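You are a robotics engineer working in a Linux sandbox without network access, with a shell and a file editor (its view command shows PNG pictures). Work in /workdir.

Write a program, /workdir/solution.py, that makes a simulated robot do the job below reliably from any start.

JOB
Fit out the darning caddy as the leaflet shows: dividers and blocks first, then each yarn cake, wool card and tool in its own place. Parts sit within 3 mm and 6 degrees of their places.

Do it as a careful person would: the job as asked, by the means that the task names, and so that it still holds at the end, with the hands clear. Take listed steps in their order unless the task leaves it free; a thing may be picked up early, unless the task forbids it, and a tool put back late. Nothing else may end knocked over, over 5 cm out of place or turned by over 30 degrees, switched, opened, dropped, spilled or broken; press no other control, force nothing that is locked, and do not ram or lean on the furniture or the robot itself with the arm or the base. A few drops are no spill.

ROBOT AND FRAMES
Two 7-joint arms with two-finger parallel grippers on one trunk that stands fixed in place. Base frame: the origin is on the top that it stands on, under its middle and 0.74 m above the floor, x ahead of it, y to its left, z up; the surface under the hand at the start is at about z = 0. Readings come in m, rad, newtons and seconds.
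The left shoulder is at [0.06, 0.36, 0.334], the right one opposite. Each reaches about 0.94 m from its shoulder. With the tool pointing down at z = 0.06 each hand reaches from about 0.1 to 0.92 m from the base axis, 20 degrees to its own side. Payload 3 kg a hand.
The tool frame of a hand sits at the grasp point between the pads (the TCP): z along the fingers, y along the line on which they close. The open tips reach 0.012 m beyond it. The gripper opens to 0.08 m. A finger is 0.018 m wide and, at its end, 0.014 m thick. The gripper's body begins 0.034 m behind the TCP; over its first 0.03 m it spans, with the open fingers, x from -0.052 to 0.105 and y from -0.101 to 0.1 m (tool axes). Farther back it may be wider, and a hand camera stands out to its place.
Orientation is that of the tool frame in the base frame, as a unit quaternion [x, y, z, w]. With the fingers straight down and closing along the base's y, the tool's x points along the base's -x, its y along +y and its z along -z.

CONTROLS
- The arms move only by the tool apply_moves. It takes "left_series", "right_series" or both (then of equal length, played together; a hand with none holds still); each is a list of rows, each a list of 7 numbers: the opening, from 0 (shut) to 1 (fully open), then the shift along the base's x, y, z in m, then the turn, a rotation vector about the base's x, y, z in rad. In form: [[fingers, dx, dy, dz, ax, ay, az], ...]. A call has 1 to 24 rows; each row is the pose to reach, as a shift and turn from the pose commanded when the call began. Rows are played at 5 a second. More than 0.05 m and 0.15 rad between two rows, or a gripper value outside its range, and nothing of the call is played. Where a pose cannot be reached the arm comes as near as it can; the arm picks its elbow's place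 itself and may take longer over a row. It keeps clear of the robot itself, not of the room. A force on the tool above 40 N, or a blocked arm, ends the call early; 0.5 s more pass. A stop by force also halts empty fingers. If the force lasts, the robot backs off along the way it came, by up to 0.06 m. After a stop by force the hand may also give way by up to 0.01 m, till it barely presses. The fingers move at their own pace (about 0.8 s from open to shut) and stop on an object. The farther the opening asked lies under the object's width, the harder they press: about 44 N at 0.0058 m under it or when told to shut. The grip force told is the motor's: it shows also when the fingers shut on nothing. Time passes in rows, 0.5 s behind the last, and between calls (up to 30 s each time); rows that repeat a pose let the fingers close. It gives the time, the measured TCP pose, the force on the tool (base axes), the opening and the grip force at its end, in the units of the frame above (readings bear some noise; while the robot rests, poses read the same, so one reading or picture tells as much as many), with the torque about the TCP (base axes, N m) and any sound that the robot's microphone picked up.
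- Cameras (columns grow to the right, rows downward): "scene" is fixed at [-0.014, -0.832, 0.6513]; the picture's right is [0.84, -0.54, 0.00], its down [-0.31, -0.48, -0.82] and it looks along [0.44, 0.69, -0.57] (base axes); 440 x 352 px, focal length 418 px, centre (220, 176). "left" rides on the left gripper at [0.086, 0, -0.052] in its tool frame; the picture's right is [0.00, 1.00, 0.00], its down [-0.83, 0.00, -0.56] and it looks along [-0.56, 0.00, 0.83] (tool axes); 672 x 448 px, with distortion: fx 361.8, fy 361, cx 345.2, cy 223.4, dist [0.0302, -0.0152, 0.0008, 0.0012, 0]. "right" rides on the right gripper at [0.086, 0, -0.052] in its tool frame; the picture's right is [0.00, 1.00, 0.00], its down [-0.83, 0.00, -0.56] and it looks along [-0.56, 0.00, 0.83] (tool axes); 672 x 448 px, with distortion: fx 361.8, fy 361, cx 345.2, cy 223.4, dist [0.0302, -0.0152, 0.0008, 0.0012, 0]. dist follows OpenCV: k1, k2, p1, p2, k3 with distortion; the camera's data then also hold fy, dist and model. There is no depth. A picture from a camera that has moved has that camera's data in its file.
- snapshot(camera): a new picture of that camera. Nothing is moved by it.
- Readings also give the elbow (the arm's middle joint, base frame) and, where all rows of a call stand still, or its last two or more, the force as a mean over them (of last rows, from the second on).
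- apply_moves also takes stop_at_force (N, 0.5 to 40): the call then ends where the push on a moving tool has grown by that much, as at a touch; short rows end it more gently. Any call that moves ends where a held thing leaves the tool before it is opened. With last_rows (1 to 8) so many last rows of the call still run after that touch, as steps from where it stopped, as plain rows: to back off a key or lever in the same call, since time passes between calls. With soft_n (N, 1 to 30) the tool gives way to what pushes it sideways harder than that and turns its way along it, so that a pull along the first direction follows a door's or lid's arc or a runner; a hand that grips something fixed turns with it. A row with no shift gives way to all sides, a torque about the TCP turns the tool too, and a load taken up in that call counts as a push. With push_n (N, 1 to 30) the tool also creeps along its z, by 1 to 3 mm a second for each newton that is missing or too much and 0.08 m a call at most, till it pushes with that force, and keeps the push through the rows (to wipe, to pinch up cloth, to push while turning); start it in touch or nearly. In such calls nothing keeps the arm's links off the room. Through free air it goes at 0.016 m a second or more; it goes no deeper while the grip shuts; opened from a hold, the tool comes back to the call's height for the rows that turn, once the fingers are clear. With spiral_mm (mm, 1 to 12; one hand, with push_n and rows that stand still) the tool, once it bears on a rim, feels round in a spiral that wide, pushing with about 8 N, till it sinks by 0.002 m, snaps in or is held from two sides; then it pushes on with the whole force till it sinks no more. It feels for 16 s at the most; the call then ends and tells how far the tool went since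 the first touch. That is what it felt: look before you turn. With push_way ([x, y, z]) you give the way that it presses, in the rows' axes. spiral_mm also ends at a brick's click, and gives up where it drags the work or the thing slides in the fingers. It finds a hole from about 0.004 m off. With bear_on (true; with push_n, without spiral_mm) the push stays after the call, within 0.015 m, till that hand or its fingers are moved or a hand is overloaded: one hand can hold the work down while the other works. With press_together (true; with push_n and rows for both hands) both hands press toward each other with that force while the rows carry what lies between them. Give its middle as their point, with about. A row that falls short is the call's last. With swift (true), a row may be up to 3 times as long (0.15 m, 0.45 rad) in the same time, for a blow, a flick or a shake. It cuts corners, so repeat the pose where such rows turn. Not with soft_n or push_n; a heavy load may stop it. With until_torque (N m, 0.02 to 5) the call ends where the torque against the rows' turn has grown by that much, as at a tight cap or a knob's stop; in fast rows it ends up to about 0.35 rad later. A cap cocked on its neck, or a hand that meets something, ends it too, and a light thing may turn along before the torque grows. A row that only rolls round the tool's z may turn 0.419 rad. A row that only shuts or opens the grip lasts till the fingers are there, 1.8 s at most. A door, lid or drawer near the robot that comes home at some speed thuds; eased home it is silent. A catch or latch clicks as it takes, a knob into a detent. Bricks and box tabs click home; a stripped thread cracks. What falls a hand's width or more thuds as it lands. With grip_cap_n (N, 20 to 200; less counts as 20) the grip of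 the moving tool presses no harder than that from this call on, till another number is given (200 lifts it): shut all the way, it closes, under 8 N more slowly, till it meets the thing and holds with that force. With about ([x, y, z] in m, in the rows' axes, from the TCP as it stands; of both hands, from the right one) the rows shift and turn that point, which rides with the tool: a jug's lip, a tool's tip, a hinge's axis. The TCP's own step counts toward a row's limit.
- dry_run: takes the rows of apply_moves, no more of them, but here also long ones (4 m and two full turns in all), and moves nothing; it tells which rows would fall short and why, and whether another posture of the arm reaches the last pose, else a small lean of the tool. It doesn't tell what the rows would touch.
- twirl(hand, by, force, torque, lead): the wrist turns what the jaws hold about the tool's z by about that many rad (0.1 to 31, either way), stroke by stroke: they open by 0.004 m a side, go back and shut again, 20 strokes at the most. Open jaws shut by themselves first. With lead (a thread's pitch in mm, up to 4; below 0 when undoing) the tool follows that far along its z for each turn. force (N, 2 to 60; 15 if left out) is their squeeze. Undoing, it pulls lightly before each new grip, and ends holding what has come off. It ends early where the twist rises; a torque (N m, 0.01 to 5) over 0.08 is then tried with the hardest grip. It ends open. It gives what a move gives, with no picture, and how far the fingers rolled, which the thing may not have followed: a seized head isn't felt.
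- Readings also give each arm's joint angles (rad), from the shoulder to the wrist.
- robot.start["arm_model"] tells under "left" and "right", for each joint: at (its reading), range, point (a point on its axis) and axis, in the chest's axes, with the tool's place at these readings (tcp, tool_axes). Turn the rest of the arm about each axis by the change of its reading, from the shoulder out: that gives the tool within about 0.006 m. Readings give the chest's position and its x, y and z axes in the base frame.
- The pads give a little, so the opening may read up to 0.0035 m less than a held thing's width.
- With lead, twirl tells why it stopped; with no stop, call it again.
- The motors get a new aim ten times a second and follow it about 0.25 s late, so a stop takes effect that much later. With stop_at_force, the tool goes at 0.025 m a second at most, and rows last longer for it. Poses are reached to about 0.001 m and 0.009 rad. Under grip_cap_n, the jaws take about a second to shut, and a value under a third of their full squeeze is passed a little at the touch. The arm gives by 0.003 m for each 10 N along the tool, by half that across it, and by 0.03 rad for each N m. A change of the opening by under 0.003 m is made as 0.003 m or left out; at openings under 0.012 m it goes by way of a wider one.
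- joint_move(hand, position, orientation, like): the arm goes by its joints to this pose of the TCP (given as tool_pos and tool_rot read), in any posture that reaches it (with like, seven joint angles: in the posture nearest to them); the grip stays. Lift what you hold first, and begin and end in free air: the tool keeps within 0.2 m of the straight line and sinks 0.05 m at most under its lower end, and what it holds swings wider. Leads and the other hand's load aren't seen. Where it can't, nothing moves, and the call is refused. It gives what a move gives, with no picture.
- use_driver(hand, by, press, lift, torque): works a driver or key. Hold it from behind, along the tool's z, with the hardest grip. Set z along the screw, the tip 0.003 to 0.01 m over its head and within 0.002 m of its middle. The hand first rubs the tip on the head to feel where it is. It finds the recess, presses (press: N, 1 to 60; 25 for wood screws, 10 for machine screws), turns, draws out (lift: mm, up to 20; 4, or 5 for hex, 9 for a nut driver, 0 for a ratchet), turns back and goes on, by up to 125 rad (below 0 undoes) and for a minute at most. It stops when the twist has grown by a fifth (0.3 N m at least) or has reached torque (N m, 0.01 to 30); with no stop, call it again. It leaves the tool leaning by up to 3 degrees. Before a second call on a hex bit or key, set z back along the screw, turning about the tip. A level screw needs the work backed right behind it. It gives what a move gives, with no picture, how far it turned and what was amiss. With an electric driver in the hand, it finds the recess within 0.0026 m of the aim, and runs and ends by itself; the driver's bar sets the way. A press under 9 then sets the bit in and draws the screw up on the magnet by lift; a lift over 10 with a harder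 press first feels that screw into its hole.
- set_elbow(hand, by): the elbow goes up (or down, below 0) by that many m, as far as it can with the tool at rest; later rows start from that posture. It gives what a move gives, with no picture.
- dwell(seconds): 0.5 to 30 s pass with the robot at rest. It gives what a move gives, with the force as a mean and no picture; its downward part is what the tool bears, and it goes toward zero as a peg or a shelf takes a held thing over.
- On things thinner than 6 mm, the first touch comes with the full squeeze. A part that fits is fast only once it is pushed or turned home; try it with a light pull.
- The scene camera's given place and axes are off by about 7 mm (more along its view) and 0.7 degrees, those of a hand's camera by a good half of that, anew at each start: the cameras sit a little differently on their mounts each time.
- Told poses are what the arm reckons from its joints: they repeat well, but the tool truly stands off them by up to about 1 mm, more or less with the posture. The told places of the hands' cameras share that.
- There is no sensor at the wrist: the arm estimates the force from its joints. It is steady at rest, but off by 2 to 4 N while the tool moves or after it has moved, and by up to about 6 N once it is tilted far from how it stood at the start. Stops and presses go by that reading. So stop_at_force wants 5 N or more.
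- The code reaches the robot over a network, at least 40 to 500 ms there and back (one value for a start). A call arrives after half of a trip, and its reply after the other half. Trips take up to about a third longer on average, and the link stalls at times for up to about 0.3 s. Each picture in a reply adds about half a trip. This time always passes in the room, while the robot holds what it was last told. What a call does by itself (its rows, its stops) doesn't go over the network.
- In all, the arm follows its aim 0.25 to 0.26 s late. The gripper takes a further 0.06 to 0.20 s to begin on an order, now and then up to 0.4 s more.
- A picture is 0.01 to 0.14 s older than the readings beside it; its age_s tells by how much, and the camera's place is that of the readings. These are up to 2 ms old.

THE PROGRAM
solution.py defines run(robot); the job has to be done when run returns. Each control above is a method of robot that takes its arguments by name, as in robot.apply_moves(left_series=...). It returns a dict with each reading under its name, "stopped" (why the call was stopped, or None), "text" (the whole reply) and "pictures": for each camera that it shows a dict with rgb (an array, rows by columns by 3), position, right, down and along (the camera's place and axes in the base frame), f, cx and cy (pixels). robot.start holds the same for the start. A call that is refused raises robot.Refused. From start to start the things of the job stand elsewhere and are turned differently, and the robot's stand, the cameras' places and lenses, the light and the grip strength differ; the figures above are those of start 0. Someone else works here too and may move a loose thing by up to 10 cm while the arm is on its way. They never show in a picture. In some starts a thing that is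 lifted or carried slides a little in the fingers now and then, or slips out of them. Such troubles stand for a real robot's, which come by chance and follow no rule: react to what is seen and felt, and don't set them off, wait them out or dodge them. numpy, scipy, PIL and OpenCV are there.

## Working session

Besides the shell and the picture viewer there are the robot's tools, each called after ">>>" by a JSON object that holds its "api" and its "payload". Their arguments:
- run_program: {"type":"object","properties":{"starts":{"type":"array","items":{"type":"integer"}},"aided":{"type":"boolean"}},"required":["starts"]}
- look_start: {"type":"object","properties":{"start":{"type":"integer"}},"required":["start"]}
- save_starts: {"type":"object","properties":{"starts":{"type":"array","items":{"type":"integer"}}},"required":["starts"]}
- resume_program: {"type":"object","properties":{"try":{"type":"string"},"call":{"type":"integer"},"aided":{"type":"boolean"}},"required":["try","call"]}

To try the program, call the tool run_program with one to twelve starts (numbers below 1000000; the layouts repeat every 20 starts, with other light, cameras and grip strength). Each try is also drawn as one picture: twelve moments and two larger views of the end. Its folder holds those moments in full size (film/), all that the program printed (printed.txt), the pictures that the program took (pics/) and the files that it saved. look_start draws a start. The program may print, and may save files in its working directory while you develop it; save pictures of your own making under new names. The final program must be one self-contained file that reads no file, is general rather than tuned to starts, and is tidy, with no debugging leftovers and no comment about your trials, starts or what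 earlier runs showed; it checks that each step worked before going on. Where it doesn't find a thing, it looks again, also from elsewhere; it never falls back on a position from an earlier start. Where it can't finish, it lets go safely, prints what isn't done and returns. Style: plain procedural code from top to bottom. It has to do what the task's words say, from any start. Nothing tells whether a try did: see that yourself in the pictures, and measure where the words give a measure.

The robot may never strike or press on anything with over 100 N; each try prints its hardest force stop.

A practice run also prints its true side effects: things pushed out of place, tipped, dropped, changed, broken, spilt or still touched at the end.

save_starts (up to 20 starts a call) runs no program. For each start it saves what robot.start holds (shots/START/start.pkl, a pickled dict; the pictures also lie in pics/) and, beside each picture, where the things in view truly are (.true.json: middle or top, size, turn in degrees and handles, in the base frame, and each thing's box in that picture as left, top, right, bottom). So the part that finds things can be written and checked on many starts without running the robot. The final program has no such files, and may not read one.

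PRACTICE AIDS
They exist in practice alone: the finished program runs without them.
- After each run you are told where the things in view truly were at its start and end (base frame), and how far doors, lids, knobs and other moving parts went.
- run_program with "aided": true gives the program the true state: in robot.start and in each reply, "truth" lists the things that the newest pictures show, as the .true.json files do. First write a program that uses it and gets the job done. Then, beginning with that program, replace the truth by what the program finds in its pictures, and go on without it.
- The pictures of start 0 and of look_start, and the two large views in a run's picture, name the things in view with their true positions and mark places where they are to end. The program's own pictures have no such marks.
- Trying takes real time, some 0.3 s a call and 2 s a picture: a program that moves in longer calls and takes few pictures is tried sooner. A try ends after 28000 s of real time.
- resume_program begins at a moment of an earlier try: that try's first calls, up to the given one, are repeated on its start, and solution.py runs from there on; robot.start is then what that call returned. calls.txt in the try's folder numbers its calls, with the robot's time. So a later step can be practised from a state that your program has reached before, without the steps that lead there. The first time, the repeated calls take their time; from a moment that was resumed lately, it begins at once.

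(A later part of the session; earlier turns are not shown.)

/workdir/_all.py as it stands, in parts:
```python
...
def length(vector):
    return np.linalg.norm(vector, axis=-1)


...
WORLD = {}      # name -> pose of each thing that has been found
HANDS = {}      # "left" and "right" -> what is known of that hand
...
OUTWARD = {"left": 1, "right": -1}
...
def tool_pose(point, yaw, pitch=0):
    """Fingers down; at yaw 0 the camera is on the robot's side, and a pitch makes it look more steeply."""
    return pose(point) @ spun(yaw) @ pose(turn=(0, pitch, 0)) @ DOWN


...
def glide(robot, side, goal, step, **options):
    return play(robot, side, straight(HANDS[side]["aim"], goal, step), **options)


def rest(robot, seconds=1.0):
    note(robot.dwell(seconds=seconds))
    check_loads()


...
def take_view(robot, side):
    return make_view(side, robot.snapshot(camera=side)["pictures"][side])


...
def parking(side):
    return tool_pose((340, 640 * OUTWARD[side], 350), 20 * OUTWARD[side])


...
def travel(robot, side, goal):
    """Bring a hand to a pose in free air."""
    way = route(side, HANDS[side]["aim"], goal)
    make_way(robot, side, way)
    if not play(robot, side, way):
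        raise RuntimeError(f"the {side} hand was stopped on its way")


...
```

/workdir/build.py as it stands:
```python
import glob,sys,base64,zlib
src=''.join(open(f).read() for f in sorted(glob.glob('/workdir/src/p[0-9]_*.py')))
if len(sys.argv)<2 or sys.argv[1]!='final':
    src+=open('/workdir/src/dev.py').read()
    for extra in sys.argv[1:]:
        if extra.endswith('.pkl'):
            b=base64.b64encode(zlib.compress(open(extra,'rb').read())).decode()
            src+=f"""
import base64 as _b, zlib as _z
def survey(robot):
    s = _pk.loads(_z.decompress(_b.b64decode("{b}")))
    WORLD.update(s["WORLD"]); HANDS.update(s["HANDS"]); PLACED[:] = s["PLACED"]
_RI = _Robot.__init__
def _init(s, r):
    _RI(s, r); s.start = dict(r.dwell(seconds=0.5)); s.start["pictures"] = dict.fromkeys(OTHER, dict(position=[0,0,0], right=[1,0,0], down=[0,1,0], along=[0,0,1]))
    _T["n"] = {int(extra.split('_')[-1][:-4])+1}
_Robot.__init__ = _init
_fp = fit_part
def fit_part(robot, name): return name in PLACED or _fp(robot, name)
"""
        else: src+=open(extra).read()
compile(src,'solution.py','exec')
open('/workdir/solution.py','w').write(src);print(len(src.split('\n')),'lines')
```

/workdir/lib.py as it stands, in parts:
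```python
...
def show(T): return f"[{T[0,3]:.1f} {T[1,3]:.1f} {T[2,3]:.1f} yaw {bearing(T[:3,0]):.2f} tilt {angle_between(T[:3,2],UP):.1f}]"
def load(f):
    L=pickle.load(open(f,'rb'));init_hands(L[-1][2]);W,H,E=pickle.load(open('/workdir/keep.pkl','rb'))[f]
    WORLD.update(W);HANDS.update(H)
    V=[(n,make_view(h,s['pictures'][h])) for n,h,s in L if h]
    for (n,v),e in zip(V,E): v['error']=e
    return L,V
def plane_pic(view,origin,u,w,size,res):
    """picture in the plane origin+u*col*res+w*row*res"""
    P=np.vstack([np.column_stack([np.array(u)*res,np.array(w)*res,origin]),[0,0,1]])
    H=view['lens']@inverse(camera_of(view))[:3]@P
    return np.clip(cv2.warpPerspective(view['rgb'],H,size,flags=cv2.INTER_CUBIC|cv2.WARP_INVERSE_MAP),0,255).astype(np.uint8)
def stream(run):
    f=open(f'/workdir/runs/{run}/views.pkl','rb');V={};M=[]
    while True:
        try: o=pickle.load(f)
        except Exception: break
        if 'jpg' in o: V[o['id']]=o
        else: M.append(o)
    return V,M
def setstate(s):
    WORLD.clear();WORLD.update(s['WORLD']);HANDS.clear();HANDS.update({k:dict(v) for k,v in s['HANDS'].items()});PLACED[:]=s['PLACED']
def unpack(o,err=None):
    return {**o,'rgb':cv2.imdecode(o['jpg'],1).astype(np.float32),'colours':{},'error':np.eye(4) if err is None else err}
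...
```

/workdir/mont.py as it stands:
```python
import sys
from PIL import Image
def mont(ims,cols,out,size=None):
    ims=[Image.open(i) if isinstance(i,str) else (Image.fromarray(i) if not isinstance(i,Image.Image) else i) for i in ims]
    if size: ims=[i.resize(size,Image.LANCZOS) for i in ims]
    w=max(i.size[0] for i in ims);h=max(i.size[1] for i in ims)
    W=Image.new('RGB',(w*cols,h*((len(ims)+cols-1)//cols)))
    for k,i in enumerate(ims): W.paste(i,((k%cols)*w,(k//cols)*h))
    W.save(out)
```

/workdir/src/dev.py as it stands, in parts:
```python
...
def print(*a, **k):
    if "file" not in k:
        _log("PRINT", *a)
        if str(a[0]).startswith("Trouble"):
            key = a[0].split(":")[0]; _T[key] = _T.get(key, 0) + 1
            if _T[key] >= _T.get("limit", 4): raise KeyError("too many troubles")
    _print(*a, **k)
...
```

>>> {"api": "run_program", "payload": {"starts": [34,48,57,23,32,45]}}

```text
start 34: the program ran to its end; ended at 708 s after 393 calls; force stops 0; side effects: none; picture: runs/018_start34/film.png
truly, at the start (base frame, m): long divider middle [0.328, 0.31, 0.039], turned -90.0 degrees; short divider middle [0.29, 0.31, 0.038], turned -90.0 degrees; short divider middle [0.252, 0.31, 0.038], turned -90.0 degrees; yarn cake middle [0.56, 0.344, 0.024], turned -93.0 degrees; yarn cake middle [0.417, 0.415, 0.033], turned -54.0 degrees; yarn cake middle [0.445, 0.212, 0.033], turned 158.0 degrees; slotted block middle [0.467, 0.088, 0.031], turned 25.0 degrees; drilled block middle [0.436, -0.005, 0.031], turned 12.0 degrees; small darning mushroom middle [0.365, -0.454, 0.044], turned -50.0 degrees; darning wool card middle [0.424, -0.301, 0.044], turned -90.0 degrees; darning wool card middle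 [0.424, -0.169, 0.044], turned -90.0 degrees; darning wool card middle [0.424, -0.235, 0.044], turned -90.0 degrees; short loom pick middle [0.295, -0.286, 0.058], turned -90.0 degrees; short crochet hook middle [0.295, -0.154, 0.058], turned -90.0 degrees; latch hook middle [0.295, -0.242, 0.058], turned -90.0 degrees; needle case middle [0.295, -0.198, 0.05], turned -90.0 degrees
truly, at the end (base frame, m): long divider middle [0.305, 0.02, 0.043], turned -90.0 degrees; short divider middle [0.305, 0.05, 0.042], turned -180.0 degrees; short divider middle [0.305, -0.01, 0.042], turned 0.0 degrees; yarn cake middle [0.56, 0.344, 0.024], turned -93.0 degrees; yarn cake middle [0.337, 0.02, 0.041], turned 172.0 degrees; yarn cake middle [0.338, -0.04, 0.041], turned -172.0 degrees; slotted block middle [0.273, 0.08, 0.039], turned 90.0 degrees; drilled block middle [0.273, -0.04, 0.039], turned -90.0 degrees; small darning mushroom middle [0.365, -0.454, 0.044], turned -50.0 degrees; darning wool card middle [0.424, -0.301, 0.044], turned -90.0 degrees; darning wool card middle [0.424, -0.169, 0.044], turned -90.0 degrees; darning wool card middle [0.424, -0.235, 0.044], turned -90.0 degrees; short loom pick middle [0.295, -0.286, 0.058], turned -90.0 degrees; short crochet hook middle [0.295, -0.154, 0.058], turned -90.0 degrees; latch hook middle [0.295, -0.242, 0.058], turned -90.0 degrees; needle case middle [0.295, -0.198, 0.05], turned -90.0 degrees
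Trouble with the yellow cake: the left hand was stopped on its way.
Trouble with the yellow cake: the left hand was stopped on its way.
ble with the {name}: {error}.")
    ~~~~~^^^^^^^^^^^^^^^^^^^^^^^^^^^^^^^^^^^^^^
  File "solution.py", line 1729, in print
    if _T[key] >= _T.get("limit", 4): raise KeyError("too many troubles")
                                      ^^^^^^^^^^^^^^^^^^^^^^^^^^^^^^^^^^^
KeyError: 'too many troubles'

start 48: the program ran to its end; ended at 1331 s after 791 calls; force stops 0; side effects: none; picture: runs/018_start48/film.png
truly, at the start (base frame, m): long divider middle [0.378, 0.36, 0.039], turned -90.0 degrees; short divider middle [0.34, 0.36, 0.038], turned -90.0 degrees; short divider middle [0.302, 0.36, 0.038], turned -90.0 degrees; yarn cake middle [0.463, 0.403, 0.033], turned 159.0 degrees; yarn cake middle [0.557, 0.353, 0.033], turned 14.0 degrees; yarn cake middle [0.506, 0.273, 0.033], turned -155.0 degrees; slotted block middle [0.527, 0.136, 0.031], turned -8.0 degrees; drilled block middle [0.508, 0.027, 0.031], turned -143.0 degrees; small darning mushroom middle [0.453, -0.452, 0.017], turned -47.0 degrees; darning wool card middle [0.473, -0.251, 0.044], turned -90.0 degrees; darning wool card middle [0.473, -0.119, 0.044], turned -90.0 degrees; darning wool card middle [0.473, -0.185, 0.044], turned -90.0 degrees; short loom pick middle [0.345, -0.236, 0.058], turned -90.0 degrees; short crochet hook middle [0.345, -0.104, 0.058], turned -90.0 degrees; latch hook middle [0.345, -0.192, 0.058], turned -90.0 degrees; needle case middle [0.345, -0.148, 0.05], turned -90.0 degrees
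truly, at the end (base frame, m): long divider middle [0.355, 0.07, 0.043], turned -90.0 degrees; short divider middle [0.355, 0.041, 0.042], turned 180.0 degrees; short divider middle [0.355, 0.1, 0.042], turned -180.0 degrees; yarn cake middle [0.388, 0.131, 0.041], turned 50.0 degrees; yarn cake middle [0.387, 0.071, 0.041], turned 51.0 degrees; yarn cake middle [0.386, 0.011, 0.041], turned -133.0 degrees; slotted block middle [0.323, 0.13, 0.039], turned -89.0 degrees; drilled block middle [0.324, 0.011, 0.039], turned -90.0 degrees; small darning mushroom middle [0.323, 0.07, 0.059], turned 63.0 degrees; darning wool card middle [0.303, 0.129, 0.072], turned -89.0 degrees; darning wool card middle [0.322, 0.13, 0.072], turned -89.0 degrees; darning wool card middle [0.341, 0.13, 0.072], turned -89.0 degrees; short loom pick middle [0.338, -0.001, 0.08], turned -90.0 degrees; short crochet hook middle [0.31, 0.025, 0.08], turned -90.0 degrees; latch hook middle [0.31, -0.002, 0.08], turned -90.0 degrees; needle case middle [0.338, 0.025, 0.072], turned -90.0 degrees
Trouble with the right short divider: the right short divider slipped out of the fingers.
Trouble with the drilled block: the drilled block slipped out of the fingers.
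Trouble with the mushroom: neither hand can take the mushroom as it lies.
All parts are in their places.

start 57: the program ran to its end; ended at 1280 s after 674 calls; force stops 0; side effects: none; picture: runs/018_start57/film.png
truly, at the start (base frame, m): long divider middle [0.328, 0.41, 0.039], turned -90.0 degrees; short divider middle [0.29, 0.41, 0.038], turned -90.0 degrees; short divider middle [0.252, 0.41, 0.038], turned -90.0 degrees; yarn cake middle [0.42, 0.377, 0.033], turned -105.0 degrees; yarn cake middle [0.507, 0.488, 0.033], turned -45.0 degrees; yarn cake middle [0.392, 0.26, 0.033], turned -80.0 degrees; slotted block middle [0.472, 0.2, 0.031], turned -100.0 degrees; drilled block middle [0.448, 0.02, 0.031], turned -138.0 degrees; small darning mushroom middle [0.492, -0.194, 0.051], turned 174.0 degrees; darning wool card middle [0.424, -0.201, 0.044], turned -90.0 degrees; darning wool card middle [0.424, -0.069, 0.044], turned -90.0 degrees; darning wool card middle [0.424, -0.135, 0.044], turned -90.0 degrees; short loom pick middle [0.295, -0.186, 0.058], turned -90.0 degrees; short crochet hook middle [0.295, -0.054, 0.058], turned -90.0 degrees; latch hook middle [0.295, -0.142, 0.058], turned -90.0 degrees; needle case middle [0.295, -0.098, 0.05], turned -90.0 degrees
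truly, at the end (base frame, m): long divider middle [0.305, 0.12, 0.043], turned -90.0 degrees; short divider middle [0.306, 0.15, 0.042], turned -180.0 degrees; short divider middle [0.305, 0.09, 0.042], turned 180.0 degrees; yarn cake middle [0.336, 0.18, 0.041], turned 158.0 degrees; yarn cake middle [0.337, 0.121, 0.041], turned -23.0 degrees; yarn cake middle [0.336, 0.06, 0.041], turned -57.0 degrees; slotted block middle [0.273, 0.18, 0.039], turned -91.0 degrees; drilled block middle [0.273, 0.059, 0.039], turned -90.0 degrees; small darning mushroom middle [0.274, 0.12, 0.059], turned -83.0 degrees; darning wool card middle [0.255, 0.181, 0.072], turned -91.0 degrees; darning wool card middle [0.275, 0.179, 0.072], turned -91.0 degrees; darning wool card middle [0.294, 0.181, 0.072], turned -91.0 degrees; short loom pick middle [0.287, 0.047, 0.08], turned -90.0 degrees; short crochet hook middle [0.259, 0.072, 0.08], turned -90.0 degrees; latch hook middle [0.259, 0.046, 0.08], turned -90.0 degrees; needle case middle [0.287, 0.072, 0.072], turned -90.0 degrees
All parts are in their places.

start 23: the program ran to its end; ended at 727 s after 389 calls; force stops 0; side effects: none; picture: runs/018_start23/film.png
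truly, at the start (base frame, m): long divider middle [0.378, 0.36, 0.039], turned -90.0 degrees; short divider middle [0.34, 0.36, 0.038], turned -90.0 degrees; short divider middle [0.302, 0.36, 0.038], turned -90.0 degrees; yarn cake middle [0.555, 0.321, 0.033], turned 92.0 degrees; yarn cake middle [0.551, 0.444, 0.033], turned 167.0 degrees; yarn cake middle [0.473, 0.22, 0.033], turned 91.0 degrees; slotted block middle [0.511, 0.102, 0.031], turned 164.0 degrees; drilled block middle [0.489, 0.012, 0.031], turned 21.0 degrees; small darning mushroom middle [0.642, -0.204, 0.017], turned 68.0 degrees; darning wool card middle [0.474, -0.251, 0.044], turned -90.0 degrees; darning wool card middle [0.474, -0.119, 0.044], turned -90.0 degrees; darning wool card middle [0.474, -0.185, 0.044], turned -90.0 degrees; short loom pick middle [0.345, -0.236, 0.058], turned -90.0 degrees; short crochet hook middle [0.345, -0.104, 0.058], turned -90.0 degrees; latch hook middle [0.345, -0.192, 0.058], turned -90.0 degrees; needle case middle [0.345, -0.148, 0.05], turned -90.0 degrees
truly, at the end (base frame, m): long divider middle [0.355, 0.07, 0.043], turned -90.0 degrees; short divider middle [0.356, 0.041, 0.042], turned -180.0 degrees; short divider middle [0.355, 0.1, 0.042], turned -180.0 degrees; yarn cake middle [0.386, 0.13, 0.041], turned -6.0 degrees; yarn cake middle [0.388, 0.07, 0.041], turned -175.0 degrees; yarn cake middle [0.386, 0.01, 0.041], turned 112.0 degrees; slotted block middle [0.324, 0.13, 0.039], turned -90.0 degrees; drilled block middle [0.323, 0.011, 0.039], turned -89.0 degrees; small darning mushroom middle [0.642, -0.204, 0.017], turned 68.0 degrees; darning wool card middle [0.474, -0.251, 0.044], turned -90.0 degrees; darning wool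 card middle [0.474, -0.119, 0.044], turned -90.0 degrees; darning wool card middle [0.474, -0.185, 0.044], turned -90.0 degrees; short loom pick middle [0.345, -0.236, 0.058], turned -90.0 degrees; short crochet hook middle [0.345, -0.104, 0.058], turned -90.0 degrees; latch hook middle [0.345, -0.192, 0.058], turned -90.0 degrees; needle case middle [0.345, -0.148, 0.05], turned -90.0 degrees
Trouble with the mushroom: the right hand was stopped on its way.
Trouble with the mushroom: the right hand was stopped on its way.
ble with the {name}: {error}.")
    ~~~~~^^^^^^^^^^^^^^^^^^^^^^^^^^^^^^^^^^^^^^
  File "solution.py", line 1729, in print
    if _T[key] >= _T.get("limit", 4): raise KeyError("too many troubles")
                                      ^^^^^^^^^^^^^^^^^^^^^^^^^^^^^^^^^^^
KeyError: 'too many troubles'

start 32: the program ran to its end; ended at 1074 s after 676 calls; force stops 0; side effects: none; picture: runs/018_start32/film.png
truly, at the start (base frame, m): long divider middle [0.378, 0.31, 0.039], turned -90.0 degrees; short divider middle [0.34, 0.31, 0.038], turned -90.0 degrees; short divider middle [0.302, 0.31, 0.038], turned -90.0 degrees; yarn cake middle [0.581, 0.337, 0.029], turned 58.0 degrees; yarn cake middle [0.497, 0.42, 0.033], turned -80.0 degrees; yarn cake middle [0.49, 0.146, 0.033], turned -12.0 degrees; slotted block middle [0.5, 0.07, 0.031], turned -90.0 degrees; drilled block middle [0.484, -0.034, 0.031], turned 28.0 degrees; small darning mushroom middle [0.444, -0.406, 0.051], turned -109.0 degrees; darning wool card middle [0.473, -0.301, 0.044], turned -90.0 degrees; darning wool card middle [0.473, -0.169, 0.044], turned -90.0 degrees; darning wool card middle [0.473, -0.235, 0.044], turned -90.0 degrees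; short loom pick middle [0.345, -0.286, 0.058], turned -90.0 degrees; short crochet hook middle [0.345, -0.154, 0.058], turned -90.0 degrees; latch hook middle [0.345, -0.242, 0.058], turned -90.0 degrees; needle case middle [0.345, -0.198, 0.05], turned -90.0 degrees
truly, at the end (base frame, m): long divider middle [0.354, 0.02, 0.043], turned -90.0 degrees; short divider middle [0.354, -0.009, 0.042], turned 0.0 degrees; short divider middle [0.355, 0.05, 0.042], turned -180.0 degrees; yarn cake middle [0.386, 0.081, 0.041], turned -35.0 degrees; yarn cake middle [0.386, 0.02, 0.041], turned 146.0 degrees; yarn cake middle [0.386, -0.039, 0.041], turned 26.0 degrees; slotted block middle [0.321, 0.081, 0.039], turned -89.0 degrees; drilled block middle [0.322, -0.039, 0.039], turned -90.0 degrees; small darning mushroom middle [0.323, 0.021, 0.059], turned 33.0 degrees; darning wool card middle [0.303, 0.08, 0.072], turned -89.0 degrees; darning wool card middle [0.323, 0.081, 0.072], turned -89.0 degrees; darning wool card middle [0.342, 0.081, 0.072], turned -89.0 degrees; short loom pick middle [0.337, -0.052, 0.08], turned -90.0 degrees; short crochet hook middle [0.309, -0.026, 0.08], turned -89.0 degrees; latch hook middle [0.309, -0.052, 0.08], turned -90.0 degrees; needle case middle [0.336, -0.026, 0.072], turned -90.0 degrees
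All parts are in their places.

start 45: the program ran to its end; ended at 1312 s after 770 calls; force stops 0; side effects: none; picture: runs/018_start45/film.png
truly, at the start (base frame, m): long divider middle [0.328, 0.26, 0.039], turned -90.0 degrees; short divider middle [0.29, 0.26, 0.038], turned -90.0 degrees; short divider middle [0.252, 0.26, 0.038], turned -90.0 degrees; yarn cake middle [0.501, 0.347, 0.033], turned 156.0 degrees; yarn cake middle [0.401, 0.398, 0.033], turned -17.0 degrees; yarn cake middle [0.423, 0.054, 0.033], turned 108.0 degrees; slotted block middle [0.455, -0.04, 0.031], turned 86.0 degrees; drilled block middle [0.472, -0.135, 0.031], turned 0.0 degrees; small darning mushroom middle [0.337, -0.506, 0.044], turned 40.0 degrees; darning wool card middle [0.424, -0.351, 0.044], turned -90.0 degrees; darning wool card middle [0.424, -0.219, 0.044], turned -90.0 degrees; darning wool card middle [0.424, -0.285, 0.044], turned -90.0 degrees; short loom pick middle [0.295, -0.336, 0.058], turned -90.0 degrees; short crochet hook middle [0.295, -0.204, 0.058], turned -90.0 degrees; latch hook middle [0.295, -0.292, 0.058], turned -90.0 degrees; needle case middle [0.295, -0.248, 0.05], turned -90.0 degrees
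truly, at the end (base frame, m): long divider middle [0.305, -0.03, 0.043], turned -90.0 degrees; short divider middle [0.304, -0.06, 0.042], turned 180.0 degrees; short divider middle [0.305, 0.0, 0.042], turned -180.0 degrees; yarn cake middle [0.337, 0.031, 0.041], turned 59.0 degrees; yarn cake middle [0.337, -0.03, 0.041], turned -137.0 degrees; yarn cake middle [0.337, -0.09, 0.041], turned -162.0 degrees; slotted block middle [0.273, 0.031, 0.039], turned 90.0 degrees; drilled block middle [0.274, -0.091, 0.039], turned -90.0 degrees; small darning mushroom middle [0.273, -0.029, 0.059], turned -153.0 degrees; darning wool card middle [0.255, 0.03, 0.072], turned -90.0 degrees; darning wool card middle [0.272, 0.031, 0.072], turned -90.0 degrees; darning wool card middle [0.291, 0.031, 0.072], turned -90.0 degrees; short loom pick middle [0.288, -0.103, 0.08], turned -90.0 degrees; short crochet hook middle [0.26, -0.078, 0.08], turned -90.0 degrees; latch hook middle [0.26, -0.104, 0.08], turned -90.0 degrees; needle case middle [0.287, -0.078, 0.072], turned -90.0 degrees
Trouble with the pink card: the pink card is not where it was.
All parts are in their places.
```

```bash
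cd /workdir && python3 tr.py 018_start34 018_start48 018_start57 018_start23 018_start32 018_start45 | cut -c1-420
```

```text
== 018_start34
342 yellow cake | L c1.7 p35 tilt88.0 REGRASP 
   [346 the left wrist leant on something, up to 48 N | hardest press of base, trunk or arm so far: 47 N | stops so far: 1 | stopped in row 22 (left hand): the ]
   
   !346 the left hand was stopped on its way.
   
   [347 hardest press of base, trunk or arm so far: 47 N | stops so far: 1]
   
   [348 t press of base, trunk or arm so far: 47 N | stops so far: 1]
   
   [350 hardest press of base, trunk or arm so far: 47 N | stops so far: 1]
   
   [351 t press of base, trunk or arm so far: 47 N | stops so far: 1]
   
   [353 hardest press of base, trunk or arm so far: 47 N | stops so far: 1]
   
   [354 t press of base, trunk or arm so far: 47 N | stops so far: 1]
   
   [356 hardest press of base, trunk or arm so far: 47 N | stops so far: 1]
   
   [357 t press of base, trunk or arm so far: 47 N | stops so far: 1]
   
   [359 hardest press of base, trunk or arm so far: 47 N | stops so far: 1]
   
   [360 hardest press of base, trunk or arm so far: 47 N | stops so far: 1]
   
   [361 hardest press of base, trunk or arm so far: 47 N | stops so far: 1]
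   
   [362 t press of base, trunk or arm so far: 47 N | stops so far: 1]
   
   [364 hardest press of base, trunk or arm so far: 47 N | stops so far: 1]
   
   [365 t press of base, trunk or arm so far: 47 N | stops so far: 1]
   <yellow cake True [536.7 345.7 24.4 yaw -70.7 tilt 88.6] 0.73> L c2.8 p35 tilt88.6 REGRASP 
   [368 the left wrist leant on something, up to 68 N | hardest press of base, trunk or arm so far: 67 N | stops so far: 2 | stopped in row 18 (left hand): the ]
   
   !368 the left hand was stopped on its way.
   
   [369 the left wrist leant on something, up to 16 N | hardest press of base, trunk or arm so far: 67 N | stops so far: 2]
   
   [370 t press of base, trunk or arm so far: 67 N | stops so far: 2]
   
   [372 hardest press of base, trunk or arm so far: 67 N | stops so far: 2]
   
   [373 hardest press of base, trunk or arm so far: 67 N | stops so far: 2]
   
   [374 hardest press of base, trunk or arm so far: 67 N | stops so far: 2]
   
   [375 t press of base, trunk or arm so far: 67 N | stops so far: 2]
   
   [377 hardest press of base, trunk or arm so far: 67 N | stops so far: 2]
   
   [378 t press of base, trunk or arm so far: 67 N | stops so far: 2]
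   
   [380 hardest press of base, trunk or arm so far: 67 N | stops so far: 2]
   
   [381 t press of base, trunk or arm so far: 67 N | stops so far: 2]
   
   [383 hardest press of base, trunk or arm so far: 67 N | stops so far: 2]
   
   [384 hardest press of base, trunk or arm so far: 67 N | stops so far: 2]
   
   [385 hardest press of base, trunk or arm so far: 67 N | stops so far: 2]
   
   [386 t press of base, trunk or arm so far: 67 N | stops so far: 2]
   
   [388 hardest press of base, trunk or arm so far: 67 N | stops so far: 2]
   
   [389 t press of base, trunk or arm so far: 67 N | stops so far: 2]
   <yellow cake True [536.9 345.6 24.3 yaw 73.4 tilt 89.2] 0.70> L c3.9 p35 tilt89.2 REGRASP 
   [393 the left wrist leant on something, up to 57 N | hardest press of base, trunk or arm so far: 67 N | stops so far: 3 | stopped in row 18 (left hand): the ]
   
   !393 the left hand was stopped on its way.
   393 708s END cpu 123.099064531
== 018_start48
100 left short divider | L c3.0 p30 50/1.2 32/0.3 27/0.4 W 23/0.4 -0/0.7
141 right short divider | L c2.5 p20 
   [151 stopped in row 6 (left hand): the held thing left the tool; the commanded pose is now the measured one]
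   
   !151 the right short divider slipped out of the fingers.
   <right short divider True [339.6 359.6 13.0 yaw 89.9 tilt 0.2] 0.87> L c2.6 p30 52/0.8 32/0.8 33/0.5 27/0.5 -0/0.4
248 drilled block | L c0.9 
   [258 stopped in row 7 (left hand): the held thing left the tool; the commanded pose is now the measured one]
   
   !259 the drilled block slipped out of the fingers.
   <drilled block True [508.4 28.1 9.0 yaw -53.0 tilt 0.0] 0.94> R c1.1 70/1.1 51/0.9 51/0.4 45/0.3 -0/0.4
428 mushroom | 
   !430 neither hand can take the mushroom as it lies.
   <mushroom True [452.6 -409.9 28.2 yaw 87.1 tilt 103.3] 0.81> R c2.7 p55 tilt103.3 REGRASP G[1.4,2.2,1.3][1.6,-0.4,-1.1]s0.24 R c1.1 p10 44/0.8 24/0.8 18/0.7 1/0.1
555 pink card | R c4.4 d12 STILL?0.32 42/0.7 23/0.5 17/0.7 -0/0.9
741 needle case | R c1.2 48/2.1 29/0.6 29/0.5 29/0.4 23/0.1 -0/0.4 
   !791 All parts are in their places.
   791 1331s END cpu 170.708235616
== 018_start57
58 long divider | L c2.8 p20 52/0.1 33/0.7 33/0.9 33/0.8 33/0.4 27/0.6 -0/0.6
104 left short divider | L c3.1 p30 53/0.5 33/0.9 33/0.9 33/1.1 33/0.5 27/0.4 0/0.6
540 crochet hook | R c0.7 48/3.9 30/0.5 29/1.0 28/1.0 29/0.7 23/0.1 1/0.6
623 needle case | L c1.3 48/2.0 28/0.6 29/0.8 29/0.2 23/0.3 -1/0.2 
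   !674 All parts are in their places.
   674 1280s END cpu 145.245856863
== 018_start23
   find basket True [365.2 683.6 0.0 yaw 0.1 tilt 0.0] 0.31 v 0 6
336 mushroom | R c7.8 p60 tilt103.0 REGRASP 
   [340 the right wrist leant on something, up to 89 N | stops so far: 1 | stopped in row 5 (right hand): the arm was blocked (hand on something outside); the c]
   
   !340 the right hand was stopped on its way.
   
   [341 stops so far: 1]
   
   [342 stops so far: 1]
   
   [343 stops so far: 1]
   
   [344 so far: 1]
   
   [346 stops so far: 1]
   
   [347 so far: 1]
   
   [349 stops so far: 1]
   
   [350 so far: 1]
   
   [352 stops so far: 1]
   
   [353 so far: 1]
   
   [355 stops so far: 1]
   
   [356 stops so far: 1]
   
   [357 stops so far: 1]
   
   [358 so far: 1]
   
   [360 stops so far: 1]
   
   [361 so far: 1]
   <mushroom True [602.2 -201.7 26.1 yaw 167.4 tilt 103.2] 0.77> R c4.1 p80 tilt103.2 REGRASP 
   [364 stops so far: 1]
   
   [365 the right wrist leant on something, up to 22 N | stops so far: 2 | stopped in row 22 (right hand): the arm was blocked; the commanded pose is now the me]
   
   !365 the right hand was stopped on its way.
   
   [366 stops so far: 2]
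   
   [367 so far: 2]
   
   [369 stops so far: 2]
   
   [370 so far: 2]
   
   [372 stops so far: 2]
   
   [373 so far: 2]
   
   [375 stops so far: 2]
   
   [376 stops so far: 2]
   
   [377 so far: 2]
   
   [379 stops so far: 2]
   
   [380 stops so far: 2]
   
   [381 stops so far: 2]
   
   [382 so far: 2]
   
   [384 stops so far: 2]
   
   [385 so far: 2]
   <mushroom True [602.2 -201.7 26.1 yaw 170.0 tilt 103.3] 0.77> R c5.1 p80 tilt103.3 REGRASP 
   [388 stops so far: 2]
   
   [389 the right wrist leant on something, up to 24 N | stops so far: 3 | stopped in row 22 (right hand): the arm was blocked (hand on something outside); the ]
   
   !389 the right hand was stopped on its way.
   389 727s END cpu 104.119727725
== 018_start32
   find basket True [365.2 633.2 -0.2 yaw -0.1 tilt 0.0] 0.35 v 0 6
207 drilled block | R c1.3 70/1.5 53/1.1 52/0.7 52/0.9 52/0.2 46/0.5 0/0.5
336 yellow cake | L c1.0 tilt14.9 49/1.0 28/0.7 22/0.1 -0/0.6
485 blue card | R c4.0 d12 G[4.7,-0.6,0.1][-0.7,-0.6,0.0]s0.48 42/4.5 23/0.3 17/0.4 -0/4.1
638 needle case | R c1.6 47/1.1 28/0.6 30/0.4 23/0.2 -0/0.3 
   !676 All parts are in their places.
   676 1074s END cpu 144.483822471
== 018_start45
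130 right short divider | R c1.8 52/1.6 33/1.0 33/0.7 33/0.9 33/1.0 27/0.4 0/0.4
285 red cake | R c1.2 49/2.7 27/0.7 23/0.8 W 3/1.1(s0.09) W 4/2.0(s0.1) 34/0.7 28/0.3 23/0.4 -1/0.2
386 mushroom | R c0.8 tilt12.7 41/2.5 26/1.3 25/0.9 18/1.0 0/1.5
426 green card | R c0.4 42/0.5 24/1.3 24/0.7 23/0.8 23/1.0 17/0.7 -1/2.3
476 pink card | R c1.6 STILL?0.24 
   !480 the pink card is not where it was.
   <pink card True [423.0 -219.0 12.8 yaw 90.1 tilt 2.9] 0.87> R c2.1 p10 42/0.9 23/0.7 23/0.9 23/1.2 23/1.1 17/0.6 0/0.7
549 blue card | R c4.3 d12 STILL?0.26 G[-4.9,0.8,1.0][-0.0,1.5,0.1]s0.63 43/4.9 24/1.2 23/1.0 23/0.2 19/2.5 W 18/2.7 -0/0.6
629 crochet hook | L c1.5 48/1.7 29/0.9 30/0.6 29/0.7 29/0.6 23/0.8 0/0.7
676 loom pick | R c2.3 p30 48/1.6 30/0.5 29/1.4 30/0.7 29/0.4 23/1.6(s0.19) 1/1.1
724 needle case | L c2.0 47/0.3 29/0.5 29/0.2 22/0.4 -1/0.1 
   !770 All parts are in their places.
   770 1312s END cpu 158.180982226
```

```bash
cd /workdir && grep -h "PLAN\|leant" runs/018_start34/trace.txt runs/018_start23/trace.txt | grep -A1 "cake.*False\|mushroom" | cut -c1-400; grep "leaflet" runs/018_start34/trace.txt runs/018_start23/trace.txt | head -5;  sed -n '345,347p;367,368p' runs/018_start34/calls.txt | cut -c1-300; ls runs/018_start34/film
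```

```text
[343 554s] PLAN yellow cake [536.7 345.1 24.5 yaw 57.7 tilt 88.0] left cost 1.7 open 73.0 rel 63.0 drop 0 final False grip [0.0, 0.0, 36.0] pitch 35 take [513.0, -2.0, 26.0, 45.0, 0.0, 53.0] leave [410.0, -4.0, 45.0, -86.0, 0.0, -35.0]
[346 586s]   reply apply_moves the left wrist leant on something, up to 48 N | hardest press of base, trunk or arm so far: 47 N | stops so far: 1 | stopped in row 22 (left hand): the arm was blocked (hand on something outside); the commanded pose is now the measured one
[367 620s] PLAN yellow cake [536.7 345.7 24.4 yaw -70.7 tilt 88.6] left cost 2.8 open 73.0 rel 63.0 drop 0 final False grip [0.0, 0.0, 36.0] pitch 35 take [513.0, -2.0, 25.0, 43.0, -0.0, 54.0] leave [410.0, -4.0, 45.0, -86.0, -0.0, -35.0]
[368 645s]   reply apply_moves the left wrist leant on something, up to 68 N | hardest press of base, trunk or arm so far: 67 N | stops so far: 2 | stopped in row 18 (left hand): the arm was blocked (hand on something outside); the commanded pose is now the measured one
--
[392 686s] PLAN yellow cake [536.9 345.6 24.3 yaw 73.4 tilt 89.2] left cost 3.9 open 73.0 rel 63.0 drop 0 final False grip [0.0, 0.0, 36.0] pitch 35 take [513.0, -2.0, 25.0, 43.0, -0.0, 54.0] leave [410.0, -4.0, 45.0, -86.0, -0.0, -35.0]
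[393 708s]   reply apply_moves the left wrist leant on something, up to 57 N | hardest press of base, trunk or arm so far: 67 N | stops so far: 3 | stopped in row 18 (left hand): the arm was blocked (hand on something outside); the commanded pose is now the measured one
--
[338 578s] PLAN mushroom [602.1 -202.2 26.0 yaw 170.0 tilt 103.0] right cost 7.8 open 43.0 rel 33.0 drop 0 final False grip [7.5, 0.0, 70.3] pitch 60 take [631.0, 14.0, 17.0, -63.0, -0.0, 43.0] leave [455.0, 2.0, 79.0, 13.0, -0.0, -60.0]
[340 596s]   reply apply_moves the right wrist leant on something, up to 89 N | stops so far: 1 | stopped in row 5 (right hand): the arm was blocked (hand on something outside); the commanded pose is now the measured one
[363 640s] PLAN mushroom [602.2 -201.7 26.1 yaw 167.4 tilt 103.2] right cost 4.1 open 43.0 rel 33.0 drop 0 final False grip [5.1, 0.0, 60.8] pitch 80 take [622.0, 14.0, 17.0, 116.0, -0.0, -23.0] leave [460.0, 2.0, 70.0, -122.0, -0.0, 80.0]
[365 662s]   reply apply_moves the right wrist leant on something, up to 22 N | stops so far: 2 | stopped in row 22 (right hand): the arm was blocked; the commanded pose is now the measured one
[387 704s] PLAN mushroom [602.2 -201.7 26.1 yaw 170.0 tilt 103.3] right cost 5.1 open 43.0 rel 33.0 drop 0 final False grip [5.2, -0.0, 60.8] pitch 80 take [622.0, 14.0, 17.0, 116.0, -0.0, -23.0] leave [460.0, 2.0, 70.0, -122.0, -0.0, 80.0]
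[389 727s]   reply apply_moves the right wrist leant on something, up to 24 N | stops so far: 3 | stopped in row 22 (right hand): the arm was blocked (hand on something outside); the commanded pose is now the measured one
runs/018_start34/trace.txt:[22 43s]   find leaflet True [532.8 21.8 1.7 yaw -0.6 tilt 55.0] 0.65 v 0 6
runs/018_start34/trace.txt:[57 98s]   find leaflet True [534.4 20.3 1.8 yaw -0.7 tilt 55.0] 0.82 v 0 6
runs/018_start23/trace.txt:[22 46s]   find leaflet True [582.2 70.3 1.8 yaw 0.1 tilt 55.0] 0.62 v 0 6
runs/018_start23/trace.txt:[57 103s]   find leaflet True [580.1 66.4 1.7 yaw 0.0 tilt 55.0] 0.74 v 0 6
345 580.1 s apply_moves
346 586.0 s apply_moves
347 589.0 s apply_moves
367 640.3 s dry_run
368 644.7 s apply_moves
00_0s.png
01_27s.png
02_58s.png
03_85s.png
04_132s.png
05_167s.png
06_224s.png
07_286s.png
08_357s.png
09_441s.png
10_586s.png
11_708s.png
```

View /workdir/runs/018_start34/film.png

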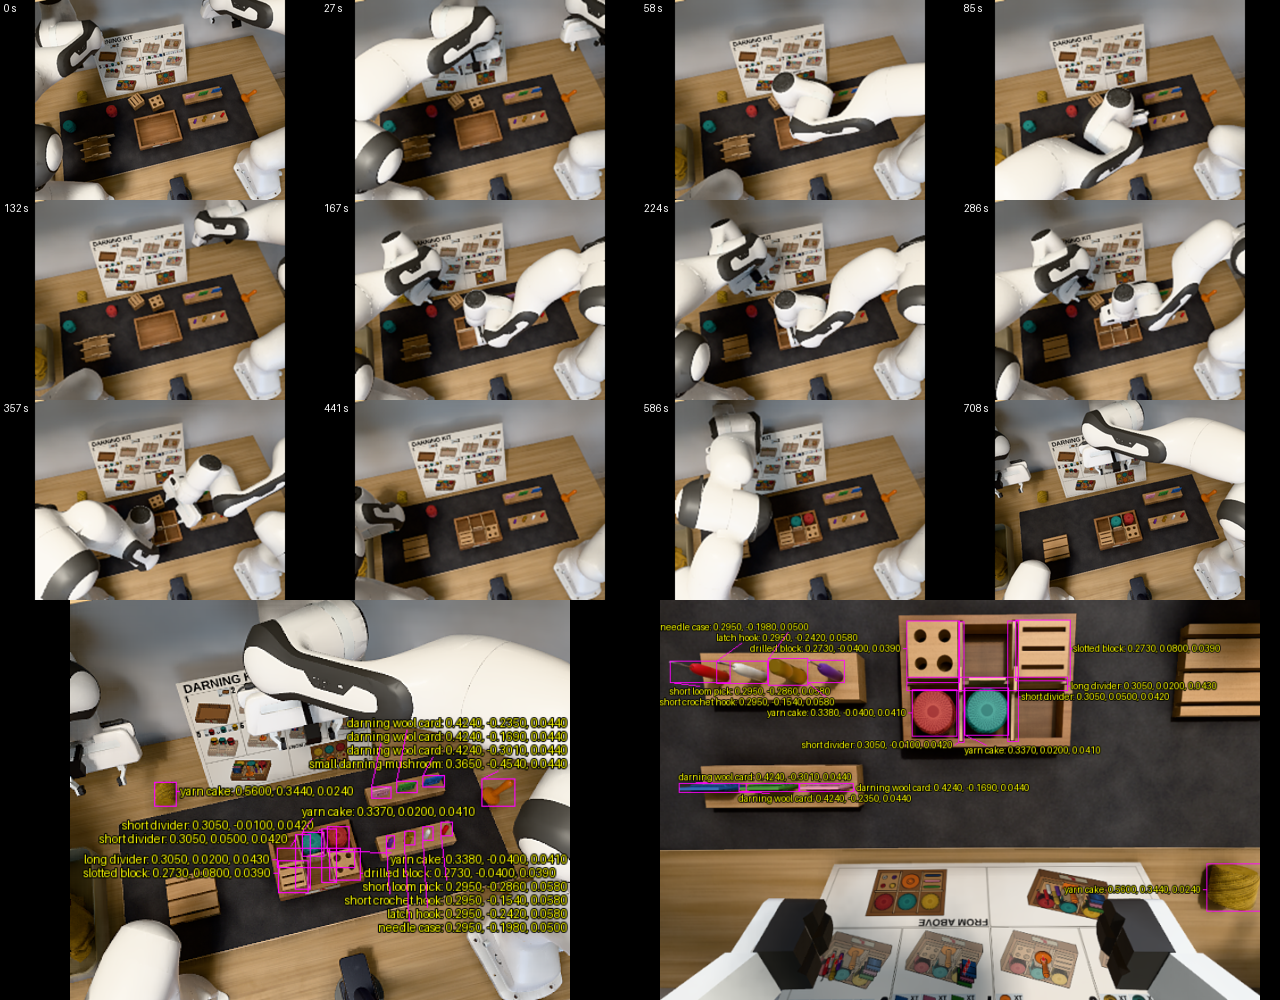

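```bash
cd /workdir && cat > t2.py <<'E'
from lib import *
from PIL import Image
out=[]
for s in (3,14,8,17,5,1):
    out.append(np.array(Image.open(glob.glob(f'shots/{s}/pics/*scene.png')[0]).convert('RGB')))
mont(out,3,'v/a.png',(440,352))
# table's far edge in the overviews
for run in ('018_start23','018_start34','018_start48','018_start45','018_start57','018_start32'):
    V,M=stream(run); m=M[0]; setstate(m); ims=[]
    lf=WORLD['leaflet']; b=WORLD['board']
    for i in (0,3):
        v=unpack(V[i],m['errors'].get(i))
        y=V[i]['told'][1,3]
        p=plane_pic(v,(lf[0,3],y-60,0),(1,0,0),(0,1,0),(300,120),1).astype(float).mean(0)
        g=length(p[4:]-p[:-4]); k=np.argmax(g[60:280])+62; print(run,show(lf),'board',b[:2,3],'edge',k,round(g[k-2]))
E
python3 t2.py
```

```text
018_start23 [580.1 66.4 1.7 yaw 0.03 tilt 55.0] board [384.36  69.83] edge 177 105
018_start23 [580.1 66.4 1.7 yaw 0.03 tilt 55.0] board [384.36  69.83] edge 176 167
018_start34 [534.4 20.3 1.8 yaw -0.69 tilt 55.0] board [334.09  19.71] edge 223 157
018_start34 [534.4 20.3 1.8 yaw -0.69 tilt 55.0] board [334.09  19.71] edge 224 253
018_start48 [580.5 67.6 1.7 yaw 0.04 tilt 55.0] board [383.92  71.04] edge 200 87
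018_start48 [580.5 67.6 1.7 yaw 0.04 tilt 55.0] board [383.92  71.04] edge 176 154
018_start45 [534.2 0.5 1.7 yaw 0.78 tilt 55.0] board [333.25 -30.02] edge 233 152
018_start45 [534.2 0.5 1.7 yaw 0.78 tilt 55.0] board [333.25 -30.02] edge 228 294
018_start57 [530.4 125.3 1.7 yaw -0.04 tilt 55.0] board [334.45 120.94] edge 223 124
018_start57 [530.4 125.3 1.7 yaw -0.04 tilt 55.0] board [334.45 120.94] edge 231 225
018_start32 [579.6 20.1 1.8 yaw 0.01 tilt 55.0] board [383.65  19.73] edge 190 127
018_start32 [579.6 20.1 1.8 yaw 0.01 tilt 55.0] board [383.65  19.73] edge 191 197
```

View /workdir/v/a.png

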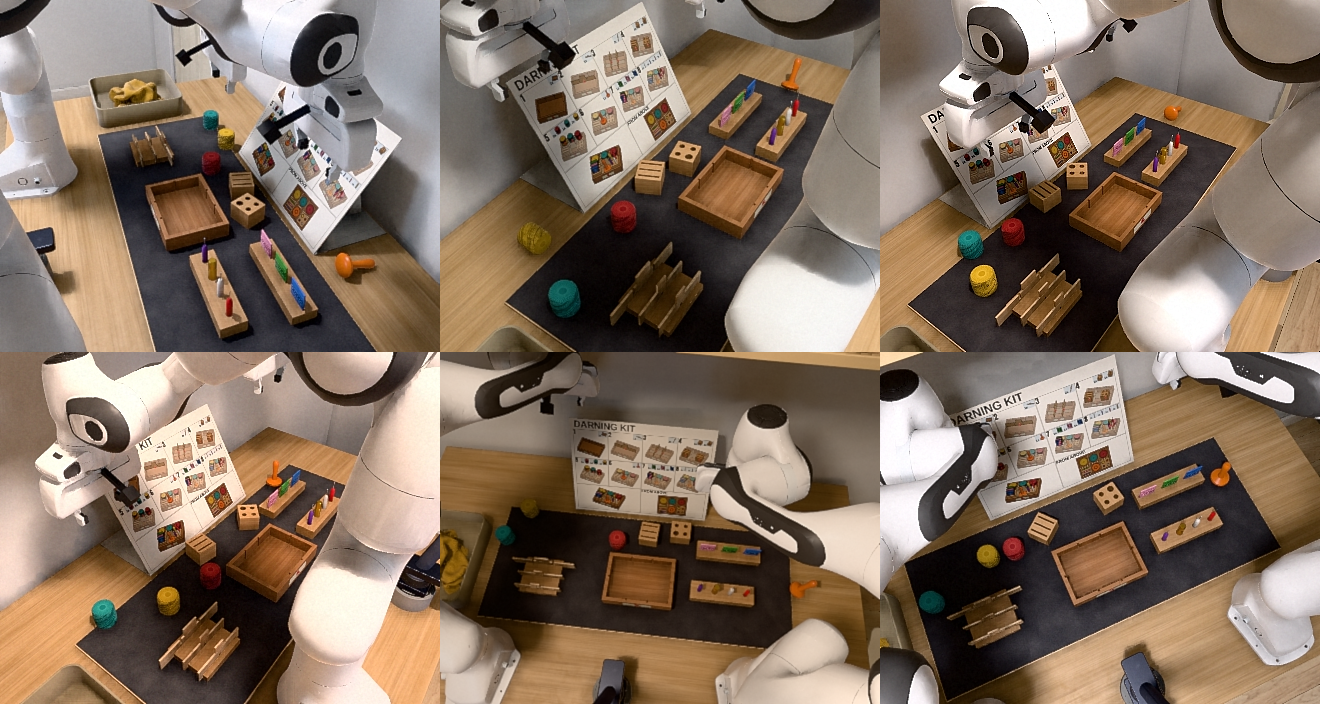

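```bash
cd /workdir && cat > t2.py <<'E'
from lib import *
from PIL import Image
import json
out=[]
for s in range(20):
    j=json.load(open([f for f in glob.glob(f'shots/{s}/pics/*scene.json')][0]))
    print(s,np.round(j['position'],2),np.round(j['along'],2),end=' | ')
    if j['along'][0]>0.55 and j['along'][2]>-0.7: out.append(np.array(Image.open(glob.glob(f'shots/{s}/pics/*scene.png')[0]).convert('RGB')))
print(len(out))
best=[]
for run in ('018_start23','018_start34','018_start48','018_start45','018_start57','018_start32'):
    V,M=stream(run)
    k=max(V,key=lambda i:V[i]['told'][0,2]+2*V[i]['told'][2,2]); print(run,k,V[k]['told'][:3,2],V[k]['told'][:3,3])
    best.append(cv2.resize(cv2.imdecode(V[k]['jpg'],1)[::-1,::-1],(440,352)))
mont(out[:3]+best,3,'v/a.png',(440,352))
E
python3 t2.py
```

```text
0 [-0.01 -0.83  0.65] [ 0.44  0.69 -0.57] | 1 [0.06 0.08 1.07] [ 0.3  -0.13 -0.94] | 2 [-0.   -0.71  0.76] [ 0.42  0.61 -0.68] | 3 [ 0.17 -0.64  0.68] [ 0.28  0.75 -0.6 ] | 4 [ 0.06 -0.74  0.64] [ 0.36  0.73 -0.59] | 5 [-0.02 -0.11  1.08] [ 0.42  0.05 -0.9 ] | 6 [-0.03 -0.71  0.86] [ 0.36  0.51 -0.78] | 7 [ 0.05 -0.69  0.71] [ 0.41  0.67 -0.61] | 8 [-0.    0.68  0.72] [ 0.44 -0.63 -0.64] | 9 [-0.   -0.66  0.71] [ 0.46  0.61 -0.65] | 10 [0.04 0.03 1.07] [ 0.31  0.   -0.95] | 11 [ 0.1  -0.78  0.47] [ 0.37  0.84 -0.39] | 12 [ 0.13 -0.62  0.84] [ 0.32  0.54 -0.78] | 13 [0.   0.64 0.75] [ 0.44 -0.56 -0.7 ] | 14 [0.03 0.69 0.74] [ 0.4 -0.6 -0.7] | 15 [ 0.08 -0.76  0.73] [ 0.32  0.7  -0.63] | 16 [0.12 0.72 0.75] [ 0.29 -0.7  -0.66] | 17 [-0.02  0.77  0.76] [ 0.46 -0.6  -0.65] | 18 [ 0.12 -0.12  1.1 ] [ 0.24  0.03 -0.97] | 19 [ 0.   -0.75  0.72] [ 0.45  0.63 -0.64] | 0
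018_start23 79 [-0.    0.86 -0.51] [ 386.4 -277.2  248.6]
018_start34 11 [ 0.56  0.   -0.83] [168.1  18.8 266.4]
018_start48 127 [ 0.    1.   -0.03] [ 400.3 -433.4   74.8]
018_start45 112 [ 0.52  0.32 -0.79] [ 257.4 -540.6  172.6]
018_start57 77 [ 0.56 -0.1  -0.82] [253.4 134.7 160.5]
018_start32 77 [ 0.    0.86 -0.51] [ 387.8 -269.5  247.2]
```

View /workdir/v/a.png

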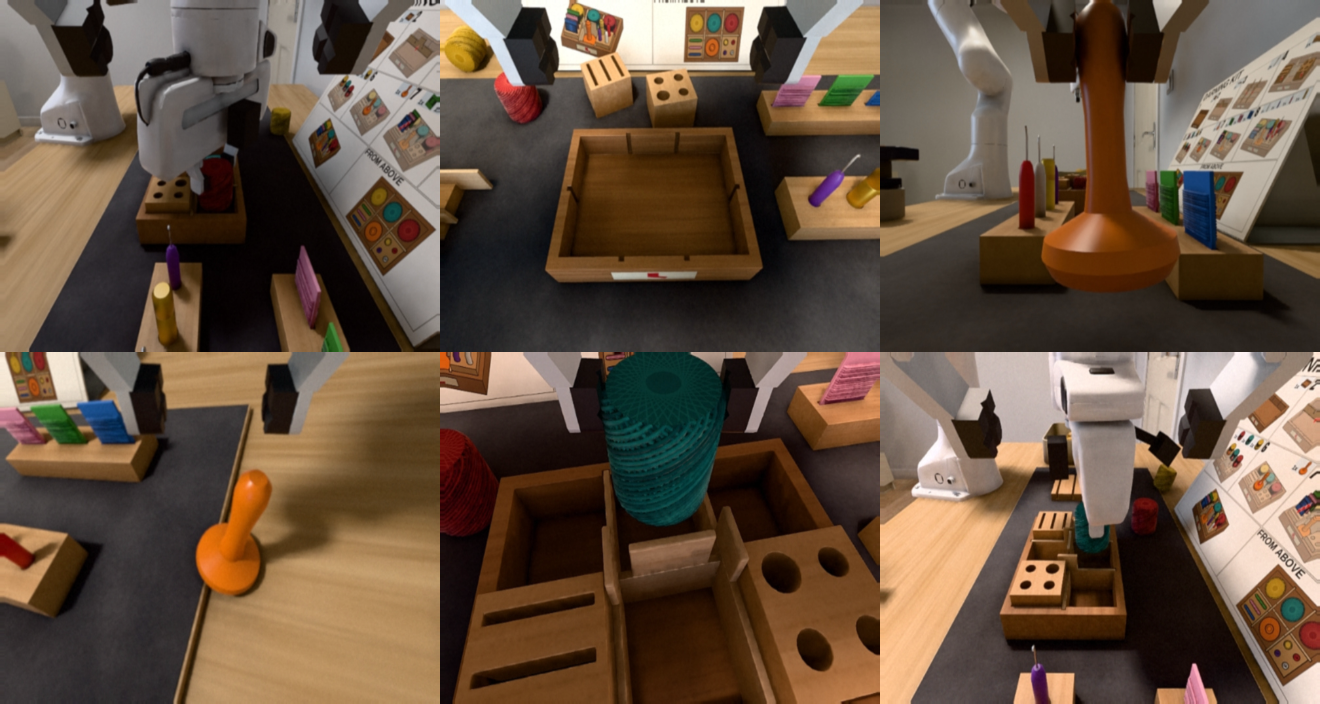

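```bash
cd /workdir && cat > c1.py <<'E'
def survey(robot):
    for side in sorted(HANDS, key=lambda side: -HANDS[side]["tool"][1, 3] * OUTWARD[side]):
        travel(robot, side, parking(side))
    for side in HANDS:
        s = OUTWARD[side]
        glide(robot, side, tool_pose((480, 500 * s, 400), -25 * s, -45), 30); rest(robot); take_view(robot, side)
        glide(robot, side, tool_pose((500, 500 * s, 450), -25 * s, -65), 30); rest(robot); take_view(robot, side)
        glide(robot, side, parking(side), 30)
    raise RuntimeError("x")
E
python3 build.py c1.py
```

```text
1747 lines
```

>>> {"api": "run_program", "payload": {"starts": [5], "aided": true}}

```text
start 5: the program ran to its end; ended at 30 s after 17 calls; force stops 0; side effects: none; picture: runs/019_start5/film.png
truly, at the start (base frame, m): long divider middle [0.328, 0.26, 0.039], turned -90.0 degrees; short divider middle [0.29, 0.26, 0.038], turned -90.0 degrees; short divider middle [0.252, 0.26, 0.038], turned -90.0 degrees; yarn cake middle [0.501, 0.347, 0.033], turned 156.0 degrees; yarn cake middle [0.401, 0.398, 0.033], turned -17.0 degrees; yarn cake middle [0.423, 0.054, 0.033], turned 108.0 degrees; slotted block middle [0.455, -0.04, 0.031], turned 86.0 degrees; drilled block middle [0.472, -0.135, 0.031], turned 0.0 degrees; small darning mushroom middle [0.337, -0.506, 0.044], turned 40.0 degrees; darning wool card middle [0.424, -0.351, 0.044], turned -90.0 degrees; darning wool card middle [0.424, -0.219, 0.044], turned -90.0 degrees; darning wool card middle [0.424, -0.285, 0.044], turned -90.0 degrees; short loom pick middle [0.295, -0.336, 0.058], turned -90.0 degrees; short crochet hook middle [0.295, -0.204, 0.058], turned -90.0 degrees; latch hook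 middle [0.295, -0.292, 0.058], turned -90.0 degrees; needle case middle [0.295, -0.248, 0.05], turned -90.0 degrees
truly, at the end (base frame, m): long divider middle [0.328, 0.26, 0.039], turned -90.0 degrees; short divider middle [0.29, 0.26, 0.038], turned -90.0 degrees; short divider middle [0.252, 0.26, 0.038], turned -90.0 degrees; yarn cake middle [0.501, 0.347, 0.033], turned 156.0 degrees; yarn cake middle [0.401, 0.398, 0.033], turned -17.0 degrees; yarn cake middle [0.423, 0.054, 0.033], turned 108.0 degrees; slotted block middle [0.455, -0.04, 0.031], turned 86.0 degrees; drilled block middle [0.472, -0.135, 0.031], turned 0.0 degrees; small darning mushroom middle [0.337, -0.506, 0.044], turned 40.0 degrees; darning wool card middle [0.424, -0.351, 0.044], turned -90.0 degrees; darning wool card middle [0.424, -0.219, 0.044], turned -90.0 degrees; darning wool card middle [0.424, -0.285, 0.044], turned -90.0 degrees; short loom pick middle [0.295, -0.336, 0.058], turned -90.0 degrees; short crochet hook middle [0.295, -0.204, 0.058], turned -90.0 degrees; latch hook middle [0.295, -0.292, 0.058], turned -90.0 degrees; needle case middle [0.295, -0.248, 0.05], turned -90.0 degrees
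Stopped: x.
Not done: long divider, left short divider, right short divider, slotted block, drilled block, teal cake, red cake, yellow cake, mushroom, green card, pink card, blue card, latch hook, crochet hook, loom pick, needle case.
```

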